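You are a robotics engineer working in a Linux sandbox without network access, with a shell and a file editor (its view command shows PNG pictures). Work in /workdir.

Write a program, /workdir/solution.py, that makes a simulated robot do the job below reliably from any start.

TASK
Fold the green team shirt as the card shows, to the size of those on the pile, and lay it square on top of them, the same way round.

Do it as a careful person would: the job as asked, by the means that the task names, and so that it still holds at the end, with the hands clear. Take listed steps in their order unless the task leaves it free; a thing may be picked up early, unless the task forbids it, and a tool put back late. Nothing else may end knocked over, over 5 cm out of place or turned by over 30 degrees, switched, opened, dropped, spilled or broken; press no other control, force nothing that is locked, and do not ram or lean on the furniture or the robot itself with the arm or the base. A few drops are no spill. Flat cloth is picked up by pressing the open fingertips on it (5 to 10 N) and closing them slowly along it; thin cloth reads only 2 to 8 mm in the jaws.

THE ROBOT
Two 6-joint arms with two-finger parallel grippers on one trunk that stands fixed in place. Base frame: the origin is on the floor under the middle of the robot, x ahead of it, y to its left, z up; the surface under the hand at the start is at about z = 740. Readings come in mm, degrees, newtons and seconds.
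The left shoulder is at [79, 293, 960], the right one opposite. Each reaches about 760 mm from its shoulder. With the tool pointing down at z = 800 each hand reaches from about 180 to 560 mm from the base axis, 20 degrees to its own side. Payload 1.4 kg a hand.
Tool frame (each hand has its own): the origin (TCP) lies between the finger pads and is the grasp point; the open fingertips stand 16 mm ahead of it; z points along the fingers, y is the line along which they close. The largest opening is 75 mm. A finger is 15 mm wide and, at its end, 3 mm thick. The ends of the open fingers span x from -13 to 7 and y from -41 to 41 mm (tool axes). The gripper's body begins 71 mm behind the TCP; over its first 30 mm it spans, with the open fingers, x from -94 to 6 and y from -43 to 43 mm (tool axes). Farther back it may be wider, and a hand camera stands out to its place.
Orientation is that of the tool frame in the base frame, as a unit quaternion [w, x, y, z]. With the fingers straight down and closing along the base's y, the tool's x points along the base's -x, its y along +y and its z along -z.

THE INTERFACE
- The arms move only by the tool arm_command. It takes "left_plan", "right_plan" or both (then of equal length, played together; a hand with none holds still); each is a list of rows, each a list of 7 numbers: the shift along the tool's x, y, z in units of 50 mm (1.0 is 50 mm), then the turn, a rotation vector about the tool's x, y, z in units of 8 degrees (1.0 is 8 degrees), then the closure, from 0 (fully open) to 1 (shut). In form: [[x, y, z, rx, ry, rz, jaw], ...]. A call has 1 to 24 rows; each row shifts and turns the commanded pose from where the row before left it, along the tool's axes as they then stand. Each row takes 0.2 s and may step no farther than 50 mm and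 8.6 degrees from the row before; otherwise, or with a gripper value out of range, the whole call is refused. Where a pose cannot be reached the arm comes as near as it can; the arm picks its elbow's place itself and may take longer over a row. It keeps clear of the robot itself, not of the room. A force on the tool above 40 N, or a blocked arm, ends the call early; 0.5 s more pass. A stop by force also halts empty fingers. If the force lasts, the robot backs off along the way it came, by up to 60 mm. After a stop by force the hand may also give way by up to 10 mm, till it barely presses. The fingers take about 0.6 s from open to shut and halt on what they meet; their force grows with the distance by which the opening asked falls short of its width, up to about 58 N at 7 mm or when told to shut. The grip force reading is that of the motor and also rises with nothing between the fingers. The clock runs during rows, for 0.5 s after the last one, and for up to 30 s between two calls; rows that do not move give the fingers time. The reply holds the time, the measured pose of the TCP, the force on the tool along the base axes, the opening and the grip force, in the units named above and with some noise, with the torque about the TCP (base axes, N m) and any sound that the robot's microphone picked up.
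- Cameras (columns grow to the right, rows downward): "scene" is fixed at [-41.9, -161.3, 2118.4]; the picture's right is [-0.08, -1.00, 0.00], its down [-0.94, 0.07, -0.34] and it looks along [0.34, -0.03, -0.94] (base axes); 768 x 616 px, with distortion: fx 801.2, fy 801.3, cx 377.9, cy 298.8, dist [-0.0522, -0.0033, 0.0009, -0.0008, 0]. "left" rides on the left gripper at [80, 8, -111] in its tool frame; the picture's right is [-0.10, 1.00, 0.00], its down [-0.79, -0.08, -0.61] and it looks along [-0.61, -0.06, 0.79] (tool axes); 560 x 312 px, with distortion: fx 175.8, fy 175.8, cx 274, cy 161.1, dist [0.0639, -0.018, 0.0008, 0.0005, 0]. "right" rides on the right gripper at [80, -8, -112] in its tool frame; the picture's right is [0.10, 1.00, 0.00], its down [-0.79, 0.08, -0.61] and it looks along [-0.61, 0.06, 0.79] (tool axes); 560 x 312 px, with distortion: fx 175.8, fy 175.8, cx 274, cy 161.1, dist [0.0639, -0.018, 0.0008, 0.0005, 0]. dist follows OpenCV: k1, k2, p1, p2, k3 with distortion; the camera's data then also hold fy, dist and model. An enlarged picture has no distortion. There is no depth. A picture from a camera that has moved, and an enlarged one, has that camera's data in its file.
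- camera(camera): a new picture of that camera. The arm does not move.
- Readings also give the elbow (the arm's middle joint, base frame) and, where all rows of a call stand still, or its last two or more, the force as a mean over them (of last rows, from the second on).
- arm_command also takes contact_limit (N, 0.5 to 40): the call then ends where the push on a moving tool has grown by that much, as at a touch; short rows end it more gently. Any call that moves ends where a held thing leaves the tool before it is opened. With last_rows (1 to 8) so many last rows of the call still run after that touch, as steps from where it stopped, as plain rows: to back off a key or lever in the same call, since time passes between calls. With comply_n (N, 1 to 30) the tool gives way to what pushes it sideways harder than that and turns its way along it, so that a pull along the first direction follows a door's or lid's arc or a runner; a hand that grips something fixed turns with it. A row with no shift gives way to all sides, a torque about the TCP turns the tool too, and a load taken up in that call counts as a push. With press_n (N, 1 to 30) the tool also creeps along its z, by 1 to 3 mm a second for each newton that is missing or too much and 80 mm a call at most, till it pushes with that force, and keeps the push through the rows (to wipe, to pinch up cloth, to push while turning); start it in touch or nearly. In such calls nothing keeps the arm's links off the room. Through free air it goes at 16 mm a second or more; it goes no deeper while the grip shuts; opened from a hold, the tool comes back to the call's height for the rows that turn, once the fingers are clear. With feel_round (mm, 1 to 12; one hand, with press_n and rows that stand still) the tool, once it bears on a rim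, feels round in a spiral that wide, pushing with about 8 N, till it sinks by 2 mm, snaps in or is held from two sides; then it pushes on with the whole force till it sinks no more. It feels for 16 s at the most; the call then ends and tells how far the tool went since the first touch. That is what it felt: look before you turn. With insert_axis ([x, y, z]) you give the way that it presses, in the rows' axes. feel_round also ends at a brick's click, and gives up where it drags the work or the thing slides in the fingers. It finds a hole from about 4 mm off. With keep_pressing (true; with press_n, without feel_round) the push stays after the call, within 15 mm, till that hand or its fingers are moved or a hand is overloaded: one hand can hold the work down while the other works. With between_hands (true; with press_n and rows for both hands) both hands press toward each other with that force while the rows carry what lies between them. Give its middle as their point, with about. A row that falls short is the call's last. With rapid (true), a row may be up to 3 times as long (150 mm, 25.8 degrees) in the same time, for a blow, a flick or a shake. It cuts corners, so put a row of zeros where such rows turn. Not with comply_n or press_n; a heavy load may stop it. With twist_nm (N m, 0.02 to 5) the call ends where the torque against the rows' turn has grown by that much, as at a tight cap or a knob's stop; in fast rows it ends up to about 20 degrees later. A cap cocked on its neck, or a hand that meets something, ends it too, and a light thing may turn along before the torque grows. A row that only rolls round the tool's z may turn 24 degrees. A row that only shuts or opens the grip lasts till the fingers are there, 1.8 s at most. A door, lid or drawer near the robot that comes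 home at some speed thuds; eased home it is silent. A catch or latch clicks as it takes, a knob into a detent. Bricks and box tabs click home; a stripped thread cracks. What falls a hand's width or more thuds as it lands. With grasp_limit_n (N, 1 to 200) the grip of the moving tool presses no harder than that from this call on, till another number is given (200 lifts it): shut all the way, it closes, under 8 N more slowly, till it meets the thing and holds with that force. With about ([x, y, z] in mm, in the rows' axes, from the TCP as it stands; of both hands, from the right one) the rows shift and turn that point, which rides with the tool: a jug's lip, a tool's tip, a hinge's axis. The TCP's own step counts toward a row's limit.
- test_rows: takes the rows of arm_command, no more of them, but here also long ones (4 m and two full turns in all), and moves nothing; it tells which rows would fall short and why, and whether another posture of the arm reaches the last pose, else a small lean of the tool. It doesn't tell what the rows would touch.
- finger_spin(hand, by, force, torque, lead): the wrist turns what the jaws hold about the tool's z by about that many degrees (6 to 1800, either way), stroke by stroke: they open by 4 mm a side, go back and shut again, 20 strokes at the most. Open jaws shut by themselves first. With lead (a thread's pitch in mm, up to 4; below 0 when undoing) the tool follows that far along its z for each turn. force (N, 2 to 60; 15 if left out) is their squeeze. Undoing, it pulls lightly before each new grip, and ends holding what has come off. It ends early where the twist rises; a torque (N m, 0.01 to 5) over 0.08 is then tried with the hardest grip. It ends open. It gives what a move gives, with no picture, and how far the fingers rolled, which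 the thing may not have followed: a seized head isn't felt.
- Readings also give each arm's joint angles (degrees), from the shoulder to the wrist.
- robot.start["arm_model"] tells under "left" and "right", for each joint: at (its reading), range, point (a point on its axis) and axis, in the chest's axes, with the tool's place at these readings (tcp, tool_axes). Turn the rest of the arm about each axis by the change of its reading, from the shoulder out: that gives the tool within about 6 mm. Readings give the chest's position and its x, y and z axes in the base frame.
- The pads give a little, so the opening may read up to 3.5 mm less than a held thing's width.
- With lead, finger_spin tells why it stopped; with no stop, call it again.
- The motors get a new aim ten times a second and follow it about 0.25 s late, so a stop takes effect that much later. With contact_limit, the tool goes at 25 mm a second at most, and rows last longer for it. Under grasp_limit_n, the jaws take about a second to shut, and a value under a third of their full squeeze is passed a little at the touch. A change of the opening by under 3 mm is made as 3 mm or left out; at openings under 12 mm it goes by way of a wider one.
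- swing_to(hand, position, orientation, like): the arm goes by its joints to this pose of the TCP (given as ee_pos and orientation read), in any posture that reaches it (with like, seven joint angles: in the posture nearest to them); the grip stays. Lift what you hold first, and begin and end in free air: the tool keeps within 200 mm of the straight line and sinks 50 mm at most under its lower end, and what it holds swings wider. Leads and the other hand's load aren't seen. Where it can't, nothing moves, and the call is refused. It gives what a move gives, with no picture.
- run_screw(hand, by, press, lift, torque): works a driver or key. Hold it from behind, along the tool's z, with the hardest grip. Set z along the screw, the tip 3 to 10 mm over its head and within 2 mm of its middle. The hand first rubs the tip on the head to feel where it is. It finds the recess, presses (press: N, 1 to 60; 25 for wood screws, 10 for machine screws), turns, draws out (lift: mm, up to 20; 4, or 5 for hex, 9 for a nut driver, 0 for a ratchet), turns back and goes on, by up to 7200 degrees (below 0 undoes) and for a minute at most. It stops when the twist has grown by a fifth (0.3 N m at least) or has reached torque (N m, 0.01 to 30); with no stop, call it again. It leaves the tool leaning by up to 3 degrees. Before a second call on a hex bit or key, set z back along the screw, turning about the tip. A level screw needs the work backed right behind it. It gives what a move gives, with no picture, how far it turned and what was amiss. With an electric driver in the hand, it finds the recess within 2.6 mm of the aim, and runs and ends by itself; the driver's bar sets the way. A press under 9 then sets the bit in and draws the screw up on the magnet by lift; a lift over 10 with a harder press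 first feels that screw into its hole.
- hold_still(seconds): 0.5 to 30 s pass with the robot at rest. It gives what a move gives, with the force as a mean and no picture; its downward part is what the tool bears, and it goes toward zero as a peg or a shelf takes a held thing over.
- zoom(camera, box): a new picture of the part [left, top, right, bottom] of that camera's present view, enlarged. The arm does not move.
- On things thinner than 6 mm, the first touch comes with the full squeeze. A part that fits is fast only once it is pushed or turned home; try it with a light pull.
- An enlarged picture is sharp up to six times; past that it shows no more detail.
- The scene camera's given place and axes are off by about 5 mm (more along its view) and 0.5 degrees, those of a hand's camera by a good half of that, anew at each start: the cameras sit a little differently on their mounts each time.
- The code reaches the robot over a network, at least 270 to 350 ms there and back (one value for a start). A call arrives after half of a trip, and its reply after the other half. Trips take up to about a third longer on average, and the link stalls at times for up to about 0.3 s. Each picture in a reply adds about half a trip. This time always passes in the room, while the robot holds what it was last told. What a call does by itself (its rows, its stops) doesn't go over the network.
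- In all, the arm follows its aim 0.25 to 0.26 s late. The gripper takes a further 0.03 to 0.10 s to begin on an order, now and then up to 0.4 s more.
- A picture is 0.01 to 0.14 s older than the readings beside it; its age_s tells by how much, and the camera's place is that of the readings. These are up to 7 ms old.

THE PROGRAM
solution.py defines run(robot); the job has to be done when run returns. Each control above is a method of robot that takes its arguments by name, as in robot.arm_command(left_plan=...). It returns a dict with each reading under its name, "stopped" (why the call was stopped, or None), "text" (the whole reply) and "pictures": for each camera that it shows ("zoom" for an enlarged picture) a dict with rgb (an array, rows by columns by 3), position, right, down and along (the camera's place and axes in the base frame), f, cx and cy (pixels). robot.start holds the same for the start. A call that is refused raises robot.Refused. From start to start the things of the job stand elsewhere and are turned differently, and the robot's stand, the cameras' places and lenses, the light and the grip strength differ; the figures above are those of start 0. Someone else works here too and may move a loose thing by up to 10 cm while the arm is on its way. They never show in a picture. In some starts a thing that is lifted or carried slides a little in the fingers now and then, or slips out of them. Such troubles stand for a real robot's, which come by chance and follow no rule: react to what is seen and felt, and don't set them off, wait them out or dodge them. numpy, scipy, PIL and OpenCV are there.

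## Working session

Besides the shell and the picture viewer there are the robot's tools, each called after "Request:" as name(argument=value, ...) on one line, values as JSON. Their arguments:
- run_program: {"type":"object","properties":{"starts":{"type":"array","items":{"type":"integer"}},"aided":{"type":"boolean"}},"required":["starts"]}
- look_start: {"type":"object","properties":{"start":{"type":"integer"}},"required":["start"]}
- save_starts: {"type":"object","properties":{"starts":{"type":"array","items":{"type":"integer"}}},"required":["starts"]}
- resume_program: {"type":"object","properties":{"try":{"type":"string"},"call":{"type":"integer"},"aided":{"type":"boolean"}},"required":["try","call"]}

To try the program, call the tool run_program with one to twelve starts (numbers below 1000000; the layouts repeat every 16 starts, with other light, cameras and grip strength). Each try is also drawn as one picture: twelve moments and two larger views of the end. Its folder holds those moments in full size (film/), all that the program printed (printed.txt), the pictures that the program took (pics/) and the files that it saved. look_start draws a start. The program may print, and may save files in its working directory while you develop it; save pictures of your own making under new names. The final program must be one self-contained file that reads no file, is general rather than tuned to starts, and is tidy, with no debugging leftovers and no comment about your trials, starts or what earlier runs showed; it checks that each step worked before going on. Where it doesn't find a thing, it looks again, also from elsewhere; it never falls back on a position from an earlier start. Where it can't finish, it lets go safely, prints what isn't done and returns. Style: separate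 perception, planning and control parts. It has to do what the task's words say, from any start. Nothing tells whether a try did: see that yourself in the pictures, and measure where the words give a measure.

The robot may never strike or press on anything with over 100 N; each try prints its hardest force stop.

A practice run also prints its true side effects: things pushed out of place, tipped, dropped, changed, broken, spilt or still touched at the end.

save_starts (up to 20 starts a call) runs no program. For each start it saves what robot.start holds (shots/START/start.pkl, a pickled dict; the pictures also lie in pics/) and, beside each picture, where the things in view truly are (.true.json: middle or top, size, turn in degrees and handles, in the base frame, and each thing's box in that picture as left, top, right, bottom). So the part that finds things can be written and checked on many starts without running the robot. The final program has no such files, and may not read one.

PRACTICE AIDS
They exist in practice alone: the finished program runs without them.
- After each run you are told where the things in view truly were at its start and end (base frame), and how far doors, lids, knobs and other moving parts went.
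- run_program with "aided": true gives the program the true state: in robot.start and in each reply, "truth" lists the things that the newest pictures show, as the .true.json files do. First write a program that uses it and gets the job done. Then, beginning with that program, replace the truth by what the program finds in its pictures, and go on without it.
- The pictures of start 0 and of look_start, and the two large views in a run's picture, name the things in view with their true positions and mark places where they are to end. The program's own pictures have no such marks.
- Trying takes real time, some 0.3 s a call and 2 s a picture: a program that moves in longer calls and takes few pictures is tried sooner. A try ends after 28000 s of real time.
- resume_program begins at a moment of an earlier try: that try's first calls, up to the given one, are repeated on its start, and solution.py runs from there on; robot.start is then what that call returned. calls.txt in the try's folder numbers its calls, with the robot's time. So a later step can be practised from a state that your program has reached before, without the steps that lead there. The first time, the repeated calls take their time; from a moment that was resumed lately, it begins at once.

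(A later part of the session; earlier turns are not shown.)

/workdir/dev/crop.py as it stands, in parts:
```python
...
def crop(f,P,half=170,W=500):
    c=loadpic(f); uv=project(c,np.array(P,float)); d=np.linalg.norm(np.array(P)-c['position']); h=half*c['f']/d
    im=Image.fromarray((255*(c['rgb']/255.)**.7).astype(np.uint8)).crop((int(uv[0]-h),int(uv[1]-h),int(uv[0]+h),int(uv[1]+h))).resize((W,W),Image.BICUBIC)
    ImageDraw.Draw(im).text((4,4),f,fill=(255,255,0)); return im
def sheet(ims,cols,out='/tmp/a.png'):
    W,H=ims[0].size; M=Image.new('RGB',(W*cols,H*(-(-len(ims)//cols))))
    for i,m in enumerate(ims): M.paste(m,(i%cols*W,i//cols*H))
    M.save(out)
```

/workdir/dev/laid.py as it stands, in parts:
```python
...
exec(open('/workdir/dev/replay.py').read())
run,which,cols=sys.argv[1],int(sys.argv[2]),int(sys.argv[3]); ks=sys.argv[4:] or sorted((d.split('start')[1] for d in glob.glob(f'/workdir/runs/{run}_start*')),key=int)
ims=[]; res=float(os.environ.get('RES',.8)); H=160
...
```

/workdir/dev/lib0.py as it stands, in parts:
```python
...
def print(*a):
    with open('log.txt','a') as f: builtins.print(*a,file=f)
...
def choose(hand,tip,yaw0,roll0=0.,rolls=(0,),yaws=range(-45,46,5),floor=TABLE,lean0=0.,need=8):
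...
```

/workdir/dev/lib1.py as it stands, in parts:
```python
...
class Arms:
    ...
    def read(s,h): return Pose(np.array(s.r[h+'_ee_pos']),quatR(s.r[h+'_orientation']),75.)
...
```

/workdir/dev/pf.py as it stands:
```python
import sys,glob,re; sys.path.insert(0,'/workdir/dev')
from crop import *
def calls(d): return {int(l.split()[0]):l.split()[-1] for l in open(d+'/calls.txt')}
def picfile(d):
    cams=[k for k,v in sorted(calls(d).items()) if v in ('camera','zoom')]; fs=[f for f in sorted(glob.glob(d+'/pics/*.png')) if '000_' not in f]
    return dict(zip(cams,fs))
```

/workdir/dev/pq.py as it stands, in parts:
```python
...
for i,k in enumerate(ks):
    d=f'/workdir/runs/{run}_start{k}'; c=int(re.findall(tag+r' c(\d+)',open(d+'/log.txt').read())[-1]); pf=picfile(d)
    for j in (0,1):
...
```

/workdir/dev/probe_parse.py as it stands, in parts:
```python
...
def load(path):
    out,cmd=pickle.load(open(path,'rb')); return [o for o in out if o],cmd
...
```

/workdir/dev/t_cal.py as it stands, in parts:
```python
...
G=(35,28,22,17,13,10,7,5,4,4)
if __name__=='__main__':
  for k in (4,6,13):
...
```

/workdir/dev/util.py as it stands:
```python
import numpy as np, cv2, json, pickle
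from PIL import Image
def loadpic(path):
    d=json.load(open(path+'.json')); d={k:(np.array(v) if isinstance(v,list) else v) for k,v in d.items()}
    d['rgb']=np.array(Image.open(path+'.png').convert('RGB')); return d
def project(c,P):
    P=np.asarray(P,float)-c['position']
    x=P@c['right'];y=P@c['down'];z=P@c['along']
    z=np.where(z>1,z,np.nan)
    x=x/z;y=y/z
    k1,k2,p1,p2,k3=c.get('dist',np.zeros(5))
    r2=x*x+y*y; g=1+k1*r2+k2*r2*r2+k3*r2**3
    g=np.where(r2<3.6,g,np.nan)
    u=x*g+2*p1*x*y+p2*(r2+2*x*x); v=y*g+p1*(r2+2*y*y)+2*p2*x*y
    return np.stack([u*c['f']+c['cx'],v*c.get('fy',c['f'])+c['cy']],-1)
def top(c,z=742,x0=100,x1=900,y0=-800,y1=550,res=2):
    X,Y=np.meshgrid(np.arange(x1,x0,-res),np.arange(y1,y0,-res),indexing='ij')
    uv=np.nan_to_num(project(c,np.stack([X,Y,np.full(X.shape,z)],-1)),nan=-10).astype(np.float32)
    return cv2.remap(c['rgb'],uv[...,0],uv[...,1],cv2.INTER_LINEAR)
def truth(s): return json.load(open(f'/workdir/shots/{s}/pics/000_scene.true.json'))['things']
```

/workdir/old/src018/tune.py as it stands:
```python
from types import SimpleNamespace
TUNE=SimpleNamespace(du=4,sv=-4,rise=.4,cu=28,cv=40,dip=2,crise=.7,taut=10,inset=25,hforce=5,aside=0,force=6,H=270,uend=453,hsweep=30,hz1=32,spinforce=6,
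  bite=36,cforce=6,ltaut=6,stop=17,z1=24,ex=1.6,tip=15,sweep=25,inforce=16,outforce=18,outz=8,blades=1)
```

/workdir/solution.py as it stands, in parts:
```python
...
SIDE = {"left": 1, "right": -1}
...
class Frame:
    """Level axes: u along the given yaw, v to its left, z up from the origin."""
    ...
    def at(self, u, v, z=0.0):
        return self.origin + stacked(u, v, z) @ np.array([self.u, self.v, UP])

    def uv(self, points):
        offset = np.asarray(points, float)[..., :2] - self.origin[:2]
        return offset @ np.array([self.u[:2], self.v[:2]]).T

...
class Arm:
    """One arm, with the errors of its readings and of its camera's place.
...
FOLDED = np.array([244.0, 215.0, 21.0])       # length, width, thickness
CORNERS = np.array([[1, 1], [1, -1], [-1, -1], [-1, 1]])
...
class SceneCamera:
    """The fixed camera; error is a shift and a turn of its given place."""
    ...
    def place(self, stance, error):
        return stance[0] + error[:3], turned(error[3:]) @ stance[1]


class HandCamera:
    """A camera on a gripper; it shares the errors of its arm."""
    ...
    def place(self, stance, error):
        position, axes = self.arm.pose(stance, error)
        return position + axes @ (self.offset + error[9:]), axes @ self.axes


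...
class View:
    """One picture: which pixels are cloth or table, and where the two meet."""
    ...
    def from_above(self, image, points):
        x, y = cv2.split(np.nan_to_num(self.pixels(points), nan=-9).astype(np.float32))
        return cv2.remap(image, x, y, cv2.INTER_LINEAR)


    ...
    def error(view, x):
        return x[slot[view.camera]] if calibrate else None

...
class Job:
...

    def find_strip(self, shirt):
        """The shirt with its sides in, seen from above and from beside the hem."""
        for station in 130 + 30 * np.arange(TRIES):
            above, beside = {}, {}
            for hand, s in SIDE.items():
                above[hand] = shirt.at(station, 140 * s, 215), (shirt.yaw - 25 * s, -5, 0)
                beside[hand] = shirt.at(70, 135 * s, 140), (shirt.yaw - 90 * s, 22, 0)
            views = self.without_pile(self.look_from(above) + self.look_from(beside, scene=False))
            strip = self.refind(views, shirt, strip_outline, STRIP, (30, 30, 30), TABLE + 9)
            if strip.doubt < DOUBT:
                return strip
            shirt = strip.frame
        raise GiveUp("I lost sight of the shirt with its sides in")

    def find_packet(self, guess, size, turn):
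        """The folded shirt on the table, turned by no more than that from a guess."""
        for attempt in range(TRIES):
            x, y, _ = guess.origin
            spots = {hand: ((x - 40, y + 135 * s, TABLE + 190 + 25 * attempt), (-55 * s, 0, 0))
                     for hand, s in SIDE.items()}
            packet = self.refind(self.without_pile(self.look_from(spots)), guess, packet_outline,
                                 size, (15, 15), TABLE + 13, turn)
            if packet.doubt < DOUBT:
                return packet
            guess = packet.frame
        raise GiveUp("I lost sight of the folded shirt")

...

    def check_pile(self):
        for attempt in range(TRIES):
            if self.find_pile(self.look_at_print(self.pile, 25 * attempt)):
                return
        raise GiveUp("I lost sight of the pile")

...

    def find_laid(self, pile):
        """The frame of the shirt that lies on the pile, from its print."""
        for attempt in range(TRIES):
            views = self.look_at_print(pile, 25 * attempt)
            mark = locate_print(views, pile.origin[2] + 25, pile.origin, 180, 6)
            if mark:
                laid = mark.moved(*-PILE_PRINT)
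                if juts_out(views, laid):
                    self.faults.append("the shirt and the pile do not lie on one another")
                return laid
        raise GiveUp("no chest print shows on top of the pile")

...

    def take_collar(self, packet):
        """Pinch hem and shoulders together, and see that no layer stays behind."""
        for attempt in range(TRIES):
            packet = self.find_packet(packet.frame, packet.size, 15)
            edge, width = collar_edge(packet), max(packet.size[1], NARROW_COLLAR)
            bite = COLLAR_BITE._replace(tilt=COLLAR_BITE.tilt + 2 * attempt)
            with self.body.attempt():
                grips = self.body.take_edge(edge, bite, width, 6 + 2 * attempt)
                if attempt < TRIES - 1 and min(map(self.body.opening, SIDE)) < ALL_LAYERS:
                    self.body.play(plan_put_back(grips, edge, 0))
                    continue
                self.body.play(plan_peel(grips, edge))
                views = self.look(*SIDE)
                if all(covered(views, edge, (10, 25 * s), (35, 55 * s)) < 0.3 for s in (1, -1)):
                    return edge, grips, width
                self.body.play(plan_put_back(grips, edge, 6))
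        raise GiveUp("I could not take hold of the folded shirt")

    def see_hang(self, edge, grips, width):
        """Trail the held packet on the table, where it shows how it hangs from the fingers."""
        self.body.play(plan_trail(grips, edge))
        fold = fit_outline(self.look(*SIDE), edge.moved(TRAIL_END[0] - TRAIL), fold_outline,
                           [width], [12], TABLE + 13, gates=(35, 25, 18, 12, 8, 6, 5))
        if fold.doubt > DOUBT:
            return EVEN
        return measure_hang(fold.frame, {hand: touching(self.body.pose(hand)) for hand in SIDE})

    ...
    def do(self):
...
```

View /tmp/a.png

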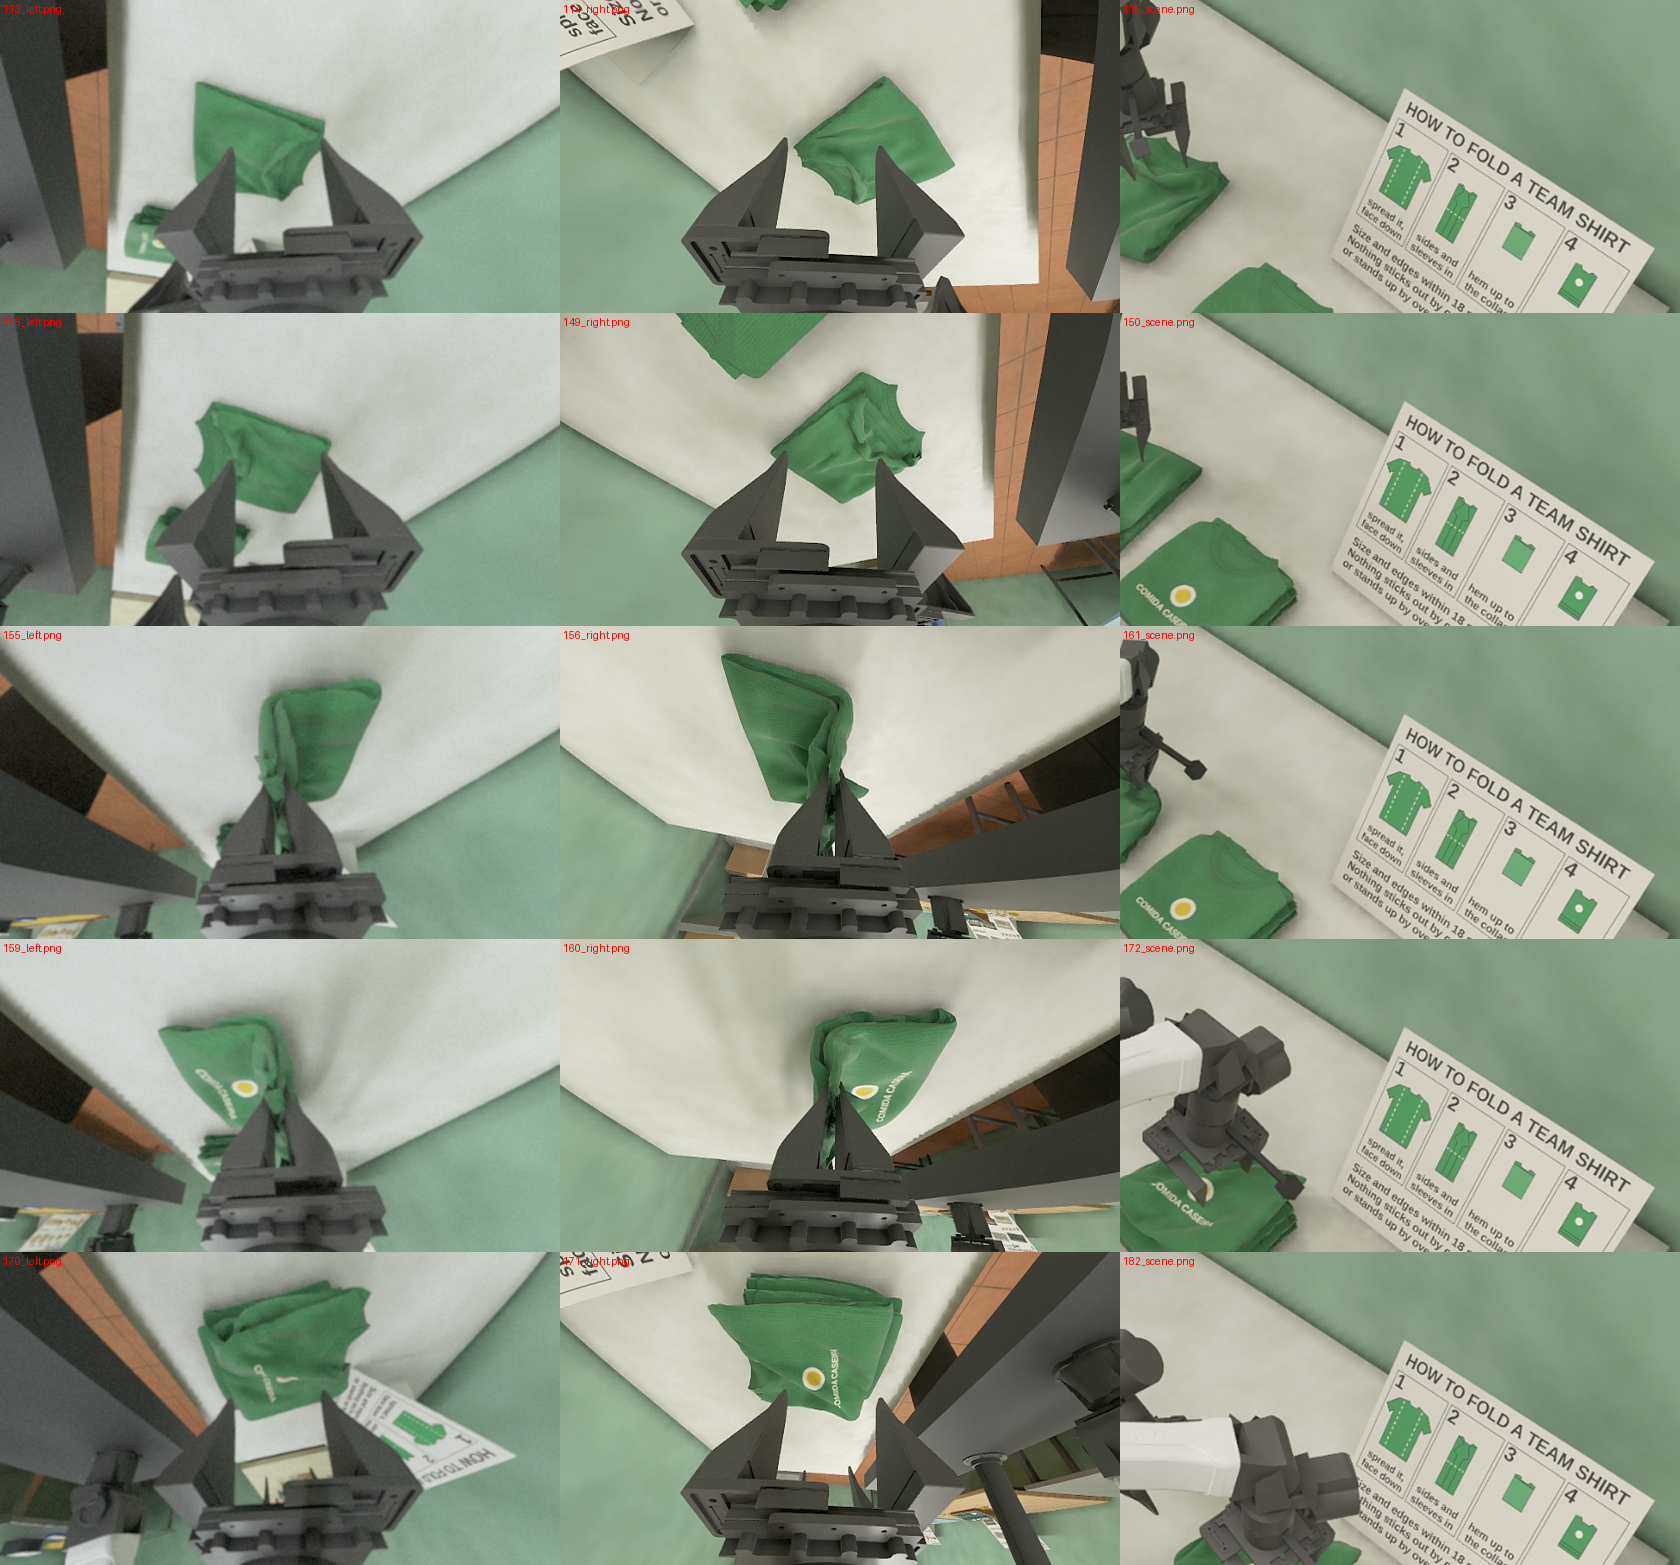

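```bash
cd /workdir; cat dev/sim.py | head -50; python - <<'E'
import pickle,numpy as np
np.set_printoptions(precision=3,suppress=True)
for k in (390,391,395):
    st=pickle.load(open(f'runs/028_start{k}/state.pkl','rb')); print(st['mounts']['left'][0],st['mounts']['left'][1][0],st['mounts']['right'][0])
E
cat dev/crop.py | head -30; cat dev/x6.py | head -80
```

```text
"""Kinematic dry run: renders flat outlines for the cameras, checks rows."""
import sys,os,pickle,json,numpy as np,cv2
sys.path.insert(0,'/workdir/dev')
from scipy.spatial.transform import Rotation
from util import truth
os.makedirs('/tmp/dry',exist_ok=True); os.chdir('/tmp/dry')
def dry(k):
    os.environ['START']=str(k); G={}; exec(open('/workdir/solution.py').read(),G); Frame=G['Frame']; T=truth(k%16)
    S=pickle.load(open(f'/workdir/shots/{k%16}/start.pkl','rb')); t=max(T[1:],key=lambda x:x['centre'][2]); pile=Frame(t['centre'],t['yaw']+90,802); shirt=G['true_frame'](T[0])
    class R:
        class Refused(Exception): pass
        start=S; st=dict(S,stopped=None,text='')
        def arm_command(s,**k):
            for h in ('left','right'):
                if h+'_plan' not in k: continue
                rows=k[h+'_plan']; assert 1<=len(rows)<=24; q=s.st[h+'_orientation']; A=Rotation.from_quat([*q[1:],q[0]]); p=np.array(s.st[h+'_ee_pos'])
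                for r in rows:
                    assert np.linalg.norm(r[:3])<=1 and np.linalg.norm(r[3:6])<=1.07 and 0<=r[6]<=1
                    p=p+A.apply(np.array(r[:3])*50); A=A*Rotation.from_rotvec(np.radians(r[3:6])*8)
                    m=G['Arm'](h).margin(p,A.as_matrix())
                    if m<0: G['log']('   !!margin',h,p.round(),round(m))
                q=A.as_quat(); s.st=dict(s.st); s.st[h+'_ee_pos']=p; s.st[h+'_orientation']=[q[3],*q[:3]]; s.st[h+'_opening']=max(6,75*(1-r[6]))
            return s.st
        def test_rows(s,**k): return {'text':'every row is in reach'}
        def camera(s,camera): return S
        def zoom(s,**k): return S
    Job=G['Job']; Fit=G['Fit']
    def find_pile(s,v): s.pile=s.pile or pile; return True
    Job.find_pile=find_pile
    G['search']=lambda seen,o,yaws,near,radius:((shirt if radius>400 else Frame(near,np.mean(yaws))),1.)
    G['fit_outline']=lambda v,f,shape,size=(),*a,**k:Fit(f,np.array(size,float),1.)
    cnt=[0]
    def cov(v,f,c,s):
        cnt[0]+=1; return [1,1,0,1,0,0][(cnt[0]-1)%6] if cnt[0]<=13 else 0
    G['covered']=cov; G['juts_out']=lambda *a:False; G['bare_area']=lambda *a,**k:0; G['locate_print']=lambda v,h,near,*a,**k:Frame(Frame(near,G['D'].yaw).at(-17,1),G['D'].yaw,830)
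    lp=Job.look_at_print
    def look_at_print(s,p,h): G['D'].yaw=p.yaw; return lp(s,p,h)
    Job.look_at_print=look_at_print
    G['log']('==== start',k); G['run'](R())
if os.path.exists('log.txt'): os.remove('log.txt')
for k in sys.argv[1:]: dry(int(k))
[  80.283    7.216 -111.486] [-0.098 -0.787 -0.61 ] [  79.718   -8.276 -111.4  ]
[  79.63     7.47  -111.837] [-0.098 -0.787 -0.609] [  79.35    -7.963 -111.262]
[  79.579    7.666 -111.811] [-0.099 -0.786 -0.61 ] [  79.556   -7.512 -111.183]
import sys,numpy as np
sys.path.insert(0,'/workdir/dev')
from util import *
from PIL import Image,ImageDraw
def crop(f,P,half=170,W=500):
    c=loadpic(f); uv=project(c,np.array(P,float)); d=np.linalg.norm(np.array(P)-c['position']); h=half*c['f']/d
    im=Image.fromarray((255*(c['rgb']/255.)**.7).astype(np.uint8)).crop((int(uv[0]-h),int(uv[1]-h),int(uv[0]+h),int(uv[1]+h))).resize((W,W),Image.BICUBIC)
    ImageDraw.Draw(im).text((4,4),f,fill=(255,255,0)); return im
def sheet(ims,cols,out='/tmp/a.png'):
    W,H=ims[0].size; M=Image.new('RGB',(W*cols,H*(-(-len(ims)//cols))))
    for i,m in enumerate(ims): M.paste(m,(i%cols*W,i//cols*H))
    M.save(out)
_te=Body.take_edge
def take_edge(s,edge,bite,*a):
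    r=_te(s,edge,bite,*a)
    if bite.tilt: D.edge=edge
    return r
Body.take_edge=take_edge
_look=Job.look
def look(s,*n):
    r=_look(s,*n)
    if len(n)==2: log('  peeled c%d'%D.n,D.truth and local(D.edge,D.truth))
    return r
Job.look=look
```

View /workdir/runs/029_start410/film/10_260s.png

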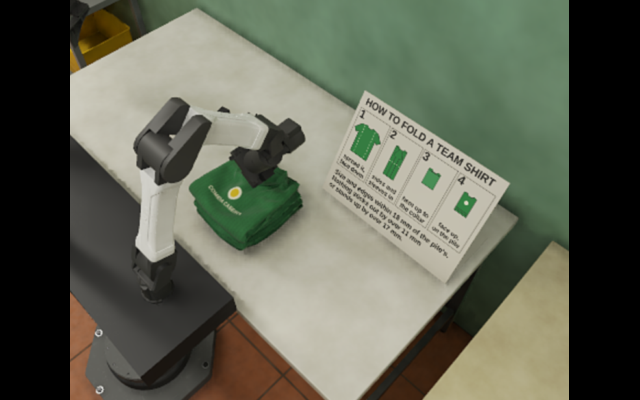

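```bash
cd /workdir; cat > dev/rp.py <<'E'
"""python dev/rp.py run cols [k...] : replay a clean run's pictures through its own program; top views of the laid shirt"""
import sys,os,glob,pickle,json,re; sys.path.insert(0,'/workdir/dev')
from pf import *
import cv2
from multiprocessing import Pool
from scipy.spatial.transform import Rotation
def replay(d):
    if os.path.exists(d+'/replay.pkl'): return pickle.load(open(d+'/replay.pkl','rb'))
    G={}; exec(open(d+'/solution.py').read(),G); k=int(d.split('start')[1])
    S=dict(pickle.load(open(f'/workdir/shots/{k%16}/start.pkl','rb')))
    files=sorted(f for f in glob.glob(d+'/pics/*.png') if '000_' not in f); log=[]
    class R:
        class Refused(Exception): pass
        start=S; st=dict(S,stopped=None,text=''); n=0
        def arm_command(s,**k):
            for h in ('left','right'):
                if h+'_plan' not in k: continue
                q=s.st[h+'_orientation']; A=Rotation.from_quat([*q[1:],q[0]]); p=np.array(s.st[h+'_ee_pos'])
                for r in k[h+'_plan']: p=p+A.apply(np.array(r[:3])*50); A=A*Rotation.from_rotvec(np.radians(r[3:6])*8)
                q=A.as_quat(); s.st=dict(s.st); s.st[h+'_ee_pos']=p; s.st[h+'_orientation']=[q[3],*q[:3]]; s.st[h+'_opening']=max(7,75*(1-r[6]))
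            return s.st
        def test_rows(s,**k): return {'text':'ok'}
        def camera(s,camera):
            if s.n>=len(files) or camera not in files[s.n].split('/')[-1]: raise KeyError(f'diverged at {s.n}')
            s.n+=1; return {'pictures':{camera:loadpic(files[s.n-1][:-4])}}
    r=R(); Job=G['Job']; fr=lambda f:f and (f.origin.copy(),f.yaw)
    def wrap(name):
        f=getattr(Job,name)
        def g(s,*a,**k):
            n=r.n; out=f(s,*a,**k)
            o=out.frame if hasattr(out,'frame') else out
            log.append(dict(name=name,files=files[n:r.n],pile=fr(s.pile),frame=fr(o) if hasattr(o,'yaw') else None,size=getattr(out,'size',None),hang=tuple(out) if name=='see_hang' else None)); return out
        setattr(Job,name,g)
    for n in ('find_laid','find_packet','find_strip','see_hang','check_pile','take_collar'): wrap(n)
    job=Job(r)
    try: job.do(); end='ok' if r.n==len(files) else f'left {len(files)-r.n}'
    except KeyError as e: end=str(e)
    out=dict(log=log,end=end,faults=job.faults,errors={n:c.error.copy() for n,c in job.body.cameras.items()},mounts={h:(job.body.cameras[h].offset,job.body.cameras[h].axes) for h in ('left','right')},files=files)
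    pickle.dump(out,open(d+'/replay.pkl','wb')); return out
exec(''.join(open(f).read() for f in sorted(glob.glob('/workdir/src/[a-b]_*.py'))))
def cams(o):
    C={'scene':SceneCamera()}; C['scene'].error[:]=o['errors']['scene']
    for h in SIDE:
        a=Arm(h); a.error[:]=o['errors'][h]; c=HandCamera.__new__(HandCamera); c.arm=a; c.error=a.error; c.offset,c.axes=o['mounts'][h]; C[h]=c
    return C
def views(o,files): C=cams(o); return [View(C[f[:-4].split('_')[-1]],loadpic(f[:-4])) for f in files]
def top(V,P,z,res=.8,H=160,label=''):
    U,W=np.meshgrid(np.arange(H,-H,-res),np.arange(H,-H,-res),indexing='ij'); G=P.at(U,W,z)
    T=[255*(np.clip(v.from_above(v.rgb,G),0,255)/255.)**.7 for v in V]
    good=[v.from_above((v.rgb.max(-1)>0).astype(np.float32),G)*(.05+v.from_above((v.cloth|v.table|(v.rgb[...,0]>130)).astype(np.float32),G)) for v in V]
    score=[g*(1+.3*np.sign(W*P.uv(v.place()[0])[1])) if v.camera.spread.size>6 else g*.5 for g,v in zip(good,V)]
    T=[np.clip(t*225/np.percentile(t[t.sum(-1)>0].reshape(-1,3),93,axis=0),0,255) if t.sum()>0 else t for t in T]
    im=np.ascontiguousarray(np.choose(np.argmax(score,0)[...,None],T).astype(np.uint8)); px=lambda uv:np.c_[(H-uv[:,1])/res,(H-uv[:,0])/res]
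    cv2.polylines(im,[px(CORNERS*FOLDED[:2]/2).astype(np.int32)],True,(255,0,0),1)
    im=Image.fromarray(im); ImageDraw.Draw(im).text((3,3),label,fill=(255,0,0)); return im
if __name__=='__main__':
    run,cols=sys.argv[1],int(sys.argv[2]); ks=sys.argv[3:] or sorted((d.split('start')[1] for d in glob.glob(f'/workdir/runs/{run}_start*')),key=int)
    O=Pool(4).map(replay,[f'/workdir/runs/{run}_start{k}' for k in ks]); ims=[]; what=os.environ.get('WHAT','find_laid'); which=int(os.environ.get('WHICH',0))
    for k,o in zip(ks,O):
        L=[l for l in o['log'] if l['name']==what]
        print(k,o['end'],o['faults'],'packet',[l['size'].round().tolist() for l in o['log'] if l['name']=='find_packet'],'hang',[np.round(l['hang']).tolist() for l in o['log'] if l['name']=='see_hang'],end=' ')
        if not L: print(); continue
        l=L[which]
        if what=='find_laid':
            P=Frame(l['pile'][0],l['pile'][1],l['pile'][0][2]); print('print',P.uv(l['frame'][0]).round(),round(wrap(l['frame'][1]-P.yaw)),'z',round(l['frame'][0][2]-P.origin[2]))
            ims.append(top(views(o,l['files']),P,18,label=k))
        else: print(); ims.append(top(views(o,l['files']),Frame(l['frame'][0],l['frame'][1]),13,label=k))
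    sheet(ims,cols)
E
nproc; time OMP_NUM_THREADS=1 python dev/rp.py 029 4
```

```text
2
400 ok [] packet [[244.0, 217.0], [248.0, 217.0], [248.0, 217.0]] hang [[6.0, 3.0, -2.0]] print [12.  9.] 1 z 25
401 ok [] packet [[230.0, 219.0], [234.0, 218.0], [235.0, 218.0]] hang [[-13.0, -4.0, 5.0]] print [-11.   5.] 2 z 24
402 ok [] packet [[233.0, 209.0], [237.0, 208.0], [237.0, 207.0]] hang [[-1.0, -11.0, 7.0]] print [4. 5.] -3 z 23
403 ok [] packet [[238.0, 227.0], [242.0, 225.0], [241.0, 226.0]] hang [[-5.0, -2.0, 4.0]] print [2. 8.] 4 z 29
404 ok [] packet [[235.0, 212.0], [244.0, 211.0], [242.0, 214.0], [241.0, 214.0]] hang [[-1.0, -5.0, 0.0]] print [13.  2.] -3 z 30
405 ok [] packet [[237.0, 204.0], [244.0, 204.0], [244.0, 204.0]] hang [[1.0, -3.0, 1.0]] print [6. 7.] 1 z 21
406 ok [] packet [[232.0, 217.0], [238.0, 224.0], [238.0, 223.0]] hang [[-2.0, -9.0, 3.0]] print [-4. -2.] 5 z 23
407 ok [] packet [[232.0, 208.0], [239.0, 209.0], [238.0, 208.0]] hang [[4.0, 3.0, -2.0]] print [ 5. -7.] 1 z 29
408 ok [] packet [[234.0, 217.0], [240.0, 216.0], [241.0, 215.0]] hang [[2.0, -2.0, 1.0]] print [7. 2.] 2 z 28
409 ok [] packet [[233.0, 219.0], [235.0, 223.0], [234.0, 222.0]] hang [[-14.0, -1.0, 2.0]] print [-2. -5.] 1 z 22
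410 ok ['the shirt lies 42 mm and 7 degrees off', 'the shirt and the pile do not lie on one another'] packet [[239.0, 218.0], [244.0, 218.0], [243.0, 218.0], [244.0, 217.0]] hang [[2.0, 1.0, 1.0]] print [42. 15.] 7 z 25
411 ok [] packet [[231.0, 206.0], [238.0, 205.0], [237.0, 206.0]] hang [[-2.0, 3.0, -2.0]] print [-10.  -7.] 0 z 23
real	0m36.875s
user	1m6.235s
sys	0m2.099s
```

View /tmp/a.png

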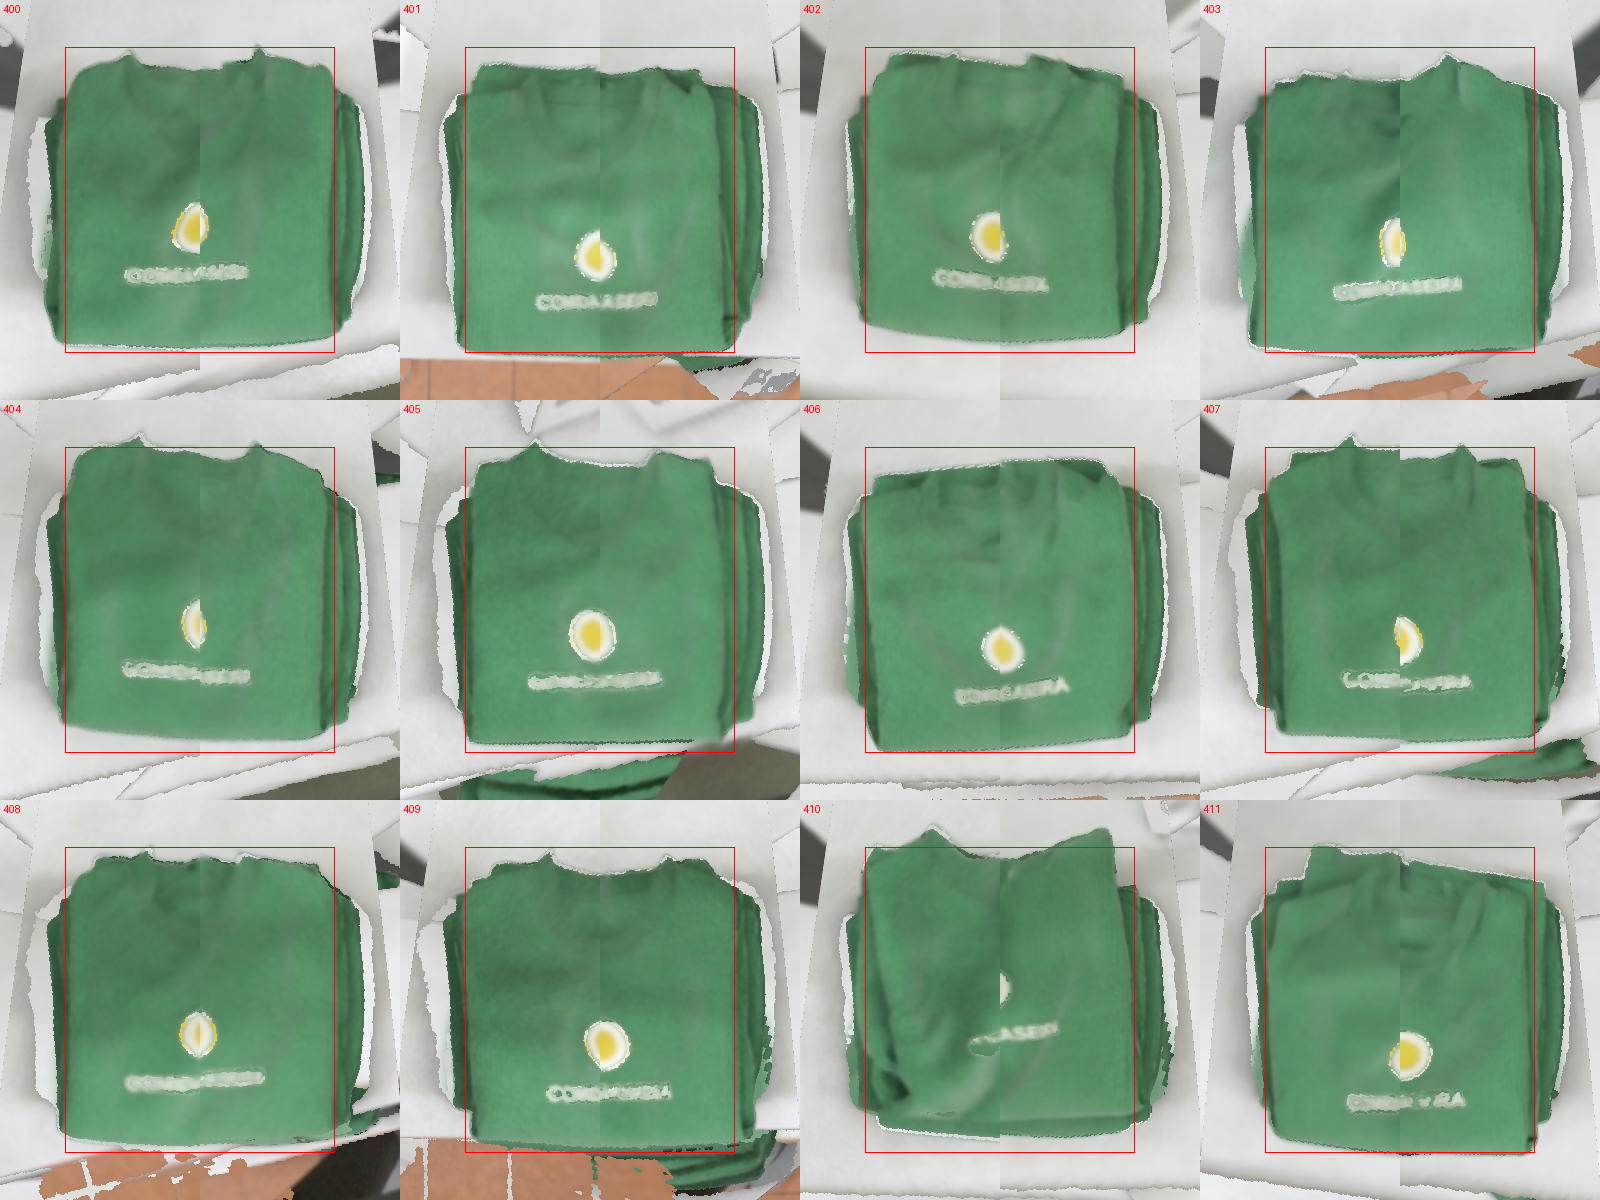

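```bash
cd /workdir; cat > dev/ends.py <<'E'
"""python dev/ends.py run cols [k...]: crops of the last film frame round the green shirt"""
import sys,glob,numpy as np,cv2
from PIL import Image,ImageDraw
run,cols=sys.argv[1],int(sys.argv[2]); ks=sys.argv[3:] or sorted((d.split('start')[1] for d in glob.glob(f'/workdir/runs/{run}_start*')),key=int); ims=[]
for k in ks:
    f=sorted(glob.glob(f'/workdir/runs/{run}_start{k}/film/11_*.png'))[0]; a=np.array(Image.open(f).convert('RGB')).astype(float)
    m=((a[...,1]>1.45*a[...,0])&(a[...,1]>1.3*a[...,2])&(a[...,1]>45)).astype(np.uint8); m=cv2.morphologyEx(m,cv2.MORPH_OPEN,np.ones((9,9)))
    n,l,st,c=cv2.connectedComponentsWithStats(m); i=1+st[1:,4].argmax(); x,y=c[i]; h=72
    im=Image.fromarray((255*(a/255)**.7).astype(np.uint8)).crop((x-h,y-h,x+h,y+h)).resize((400,400),Image.LANCZOS); ImageDraw.Draw(im).text((3,3),k,fill=(255,0,0)); ims.append(im)
o=Image.new('RGB',(cols*400,400*-(-len(ims)//cols)))
for i,im in enumerate(ims): o.paste(im,((i%cols)*400,(i//cols)*400))
o.save('/tmp/b.png')
E
python dev/ends.py 029 4
```

```text
(no output)
```

View /tmp/b.png

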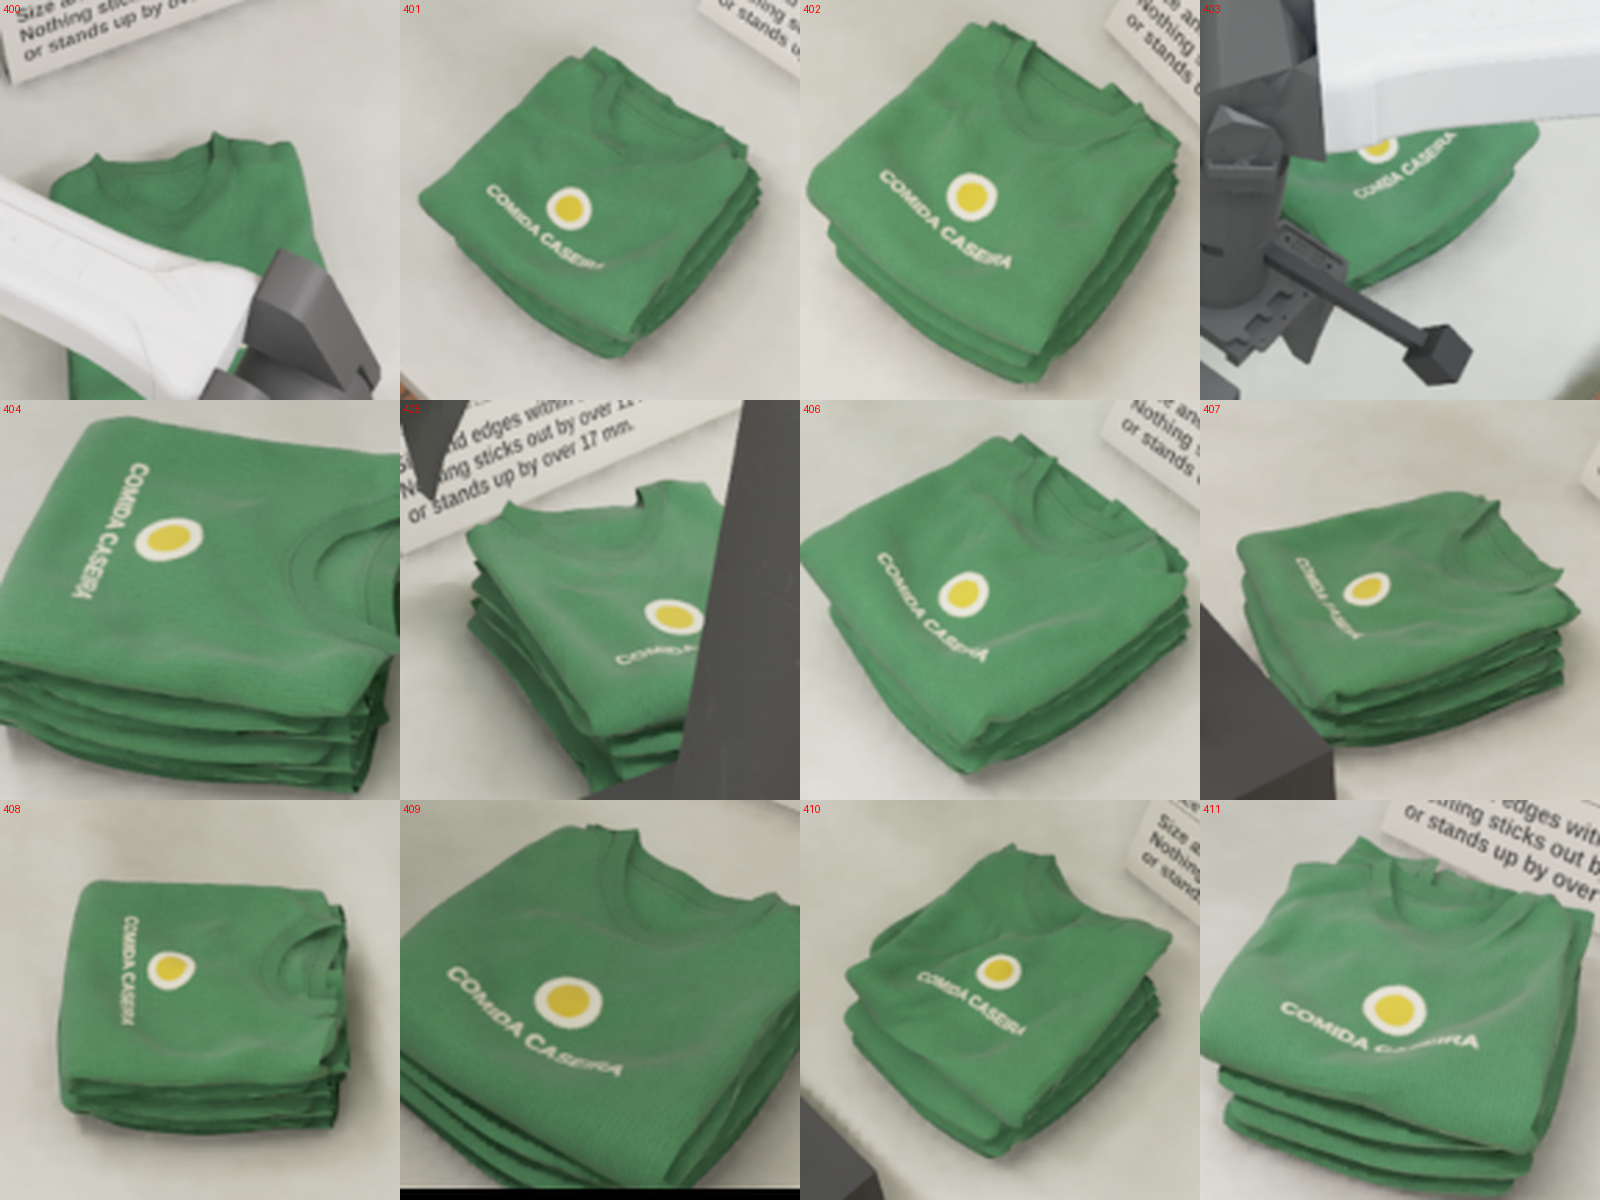

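```bash
cd /workdir; python - <<'E'
import pickle
for k in range(400,412):
    o=pickle.load(open(f'runs/029_start{k}/replay.pkl','rb'))
    print(k,[(l['frame'][0][:2].round().tolist(),round(l['frame'][1])) for l in o['log'] if l['name']=='find_packet'])
E
WHAT=find_packet WHICH=-1 python dev/rp.py 029 4 >/dev/null
```

```text
400 [([415.0, 58.0], 3), ([418.0, 131.0], -172), ([417.0, 131.0], -172)]
401 [([417.0, 125.0], -2), ([421.0, 113.0], -170), ([421.0, 113.0], -170)]
402 [([404.0, -8.0], -9), ([423.0, 122.0], 157), ([423.0, 121.0], 157)]
403 [([415.0, 56.0], 2), ([413.0, 122.0], 171), ([412.0, 122.0], 172)]
404 [([418.0, 61.0], 9), ([430.0, 99.0], -160), ([425.0, 106.0], -178), ([424.0, 106.0], -178)]
405 [([417.0, 136.0], 5), ([419.0, 105.0], -169), ([419.0, 105.0], -169)]
406 [([409.0, 44.0], -5), ([417.0, 91.0], 170), ([416.0, 89.0], 169)]
407 [([409.0, 173.0], -9), ([426.0, 120.0], 162), ([426.0, 120.0], 162)]
408 [([423.0, 72.0], 4), ([416.0, 107.0], 180), ([415.0, 108.0], 180)]
409 [([409.0, 174.0], -14), ([423.0, 104.0], 171), ([423.0, 104.0], 171)]
410 [([424.0, 17.0], 12), ([422.0, 84.0], -158), ([418.0, 91.0], -169), ([418.0, 90.0], -169)]
411 [([407.0, -62.0], -1), ([413.0, 115.0], 166), ([413.0, 115.0], 166)]
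```

View /tmp/a.png

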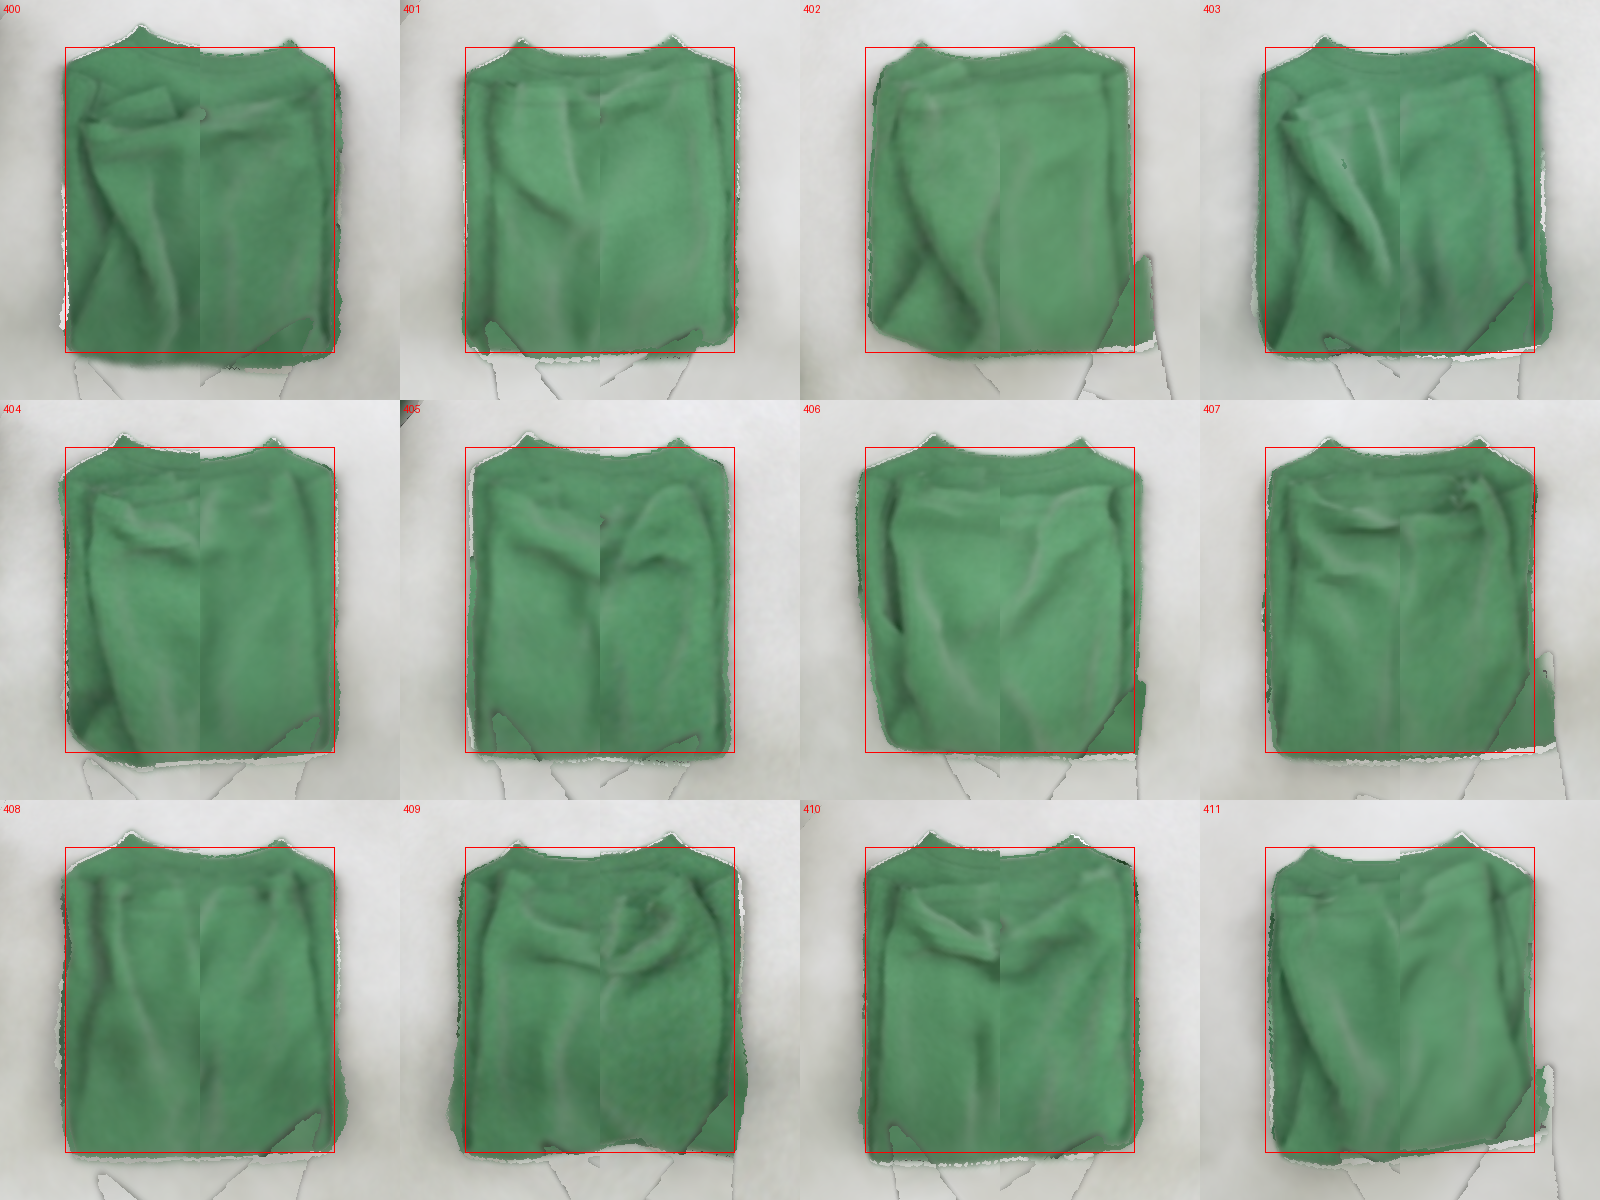

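```bash
cd /workdir; cat dev/build.sh; ls dev; cat dev/x8.py; cat dev/tune.py; sed -n 1,200p dev/dbg.py 2>/dev/null | cut -c1-220
```

```text
#!/bin/bash
cd /workdir; cat src/[a-e]_*.py dev/tune.py dev/hooks.py "$@" > solution.py; python -c "import ast;ast.parse(open('solution.py').read())"
build.sh
cal.py
cal2.py
crop.py
e1.py
e2.py
e3.py
e4.py
e5.py
e6.py
ed.py
ends.py
fin.py
fitcol.py
fitcol2.py
held.py
hooks.py
laid.py
lay_feas.py
lib0.py
lib1.py
log.txt
mix.py
mock.py
mont.py
pf.py
pp.py
pq.py
probe_parse.py
replay.py
rp.py
sh.py
sheet.py
sim.py
snap.py
steps.py
t2.py
t3.py
t4.py
t_cal.py
t_feas.py
t_feas2.py
t_logo.py
t_logo0.py
t_logo1.py
t_pk.py
tab.py
tail.py
trace.py
tune.py
tv.py
util.py
x1.py
x2.py
x3.py
x4.py
x5.py
x6.py
x7.py
x8.py
zs.py
zz.py
_mh=measure_hang
def measure_hang(fold,tips):
    h=_mh(fold,tips); log('  HANG c%d'%D.n,np.array(h),'true',D.truth and local(fold,D.truth,'corners')); return h
_fp=Job.find_pile
def find_pile(s,views):
    k=s.pile; r=_fp(s,views)
    if len(views)==1: log('  GLANCE',r,k.uv(s.pile.origin),round(wrap(s.pile.yaw-k.yaw),1))
    return r
Job.find_pile=find_pile
from types import SimpleNamespace
Frame.__str__=lambda s:"x %.0f, y %.0f, turned %.1f" % (*s.origin[:2], s.yaw)
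```

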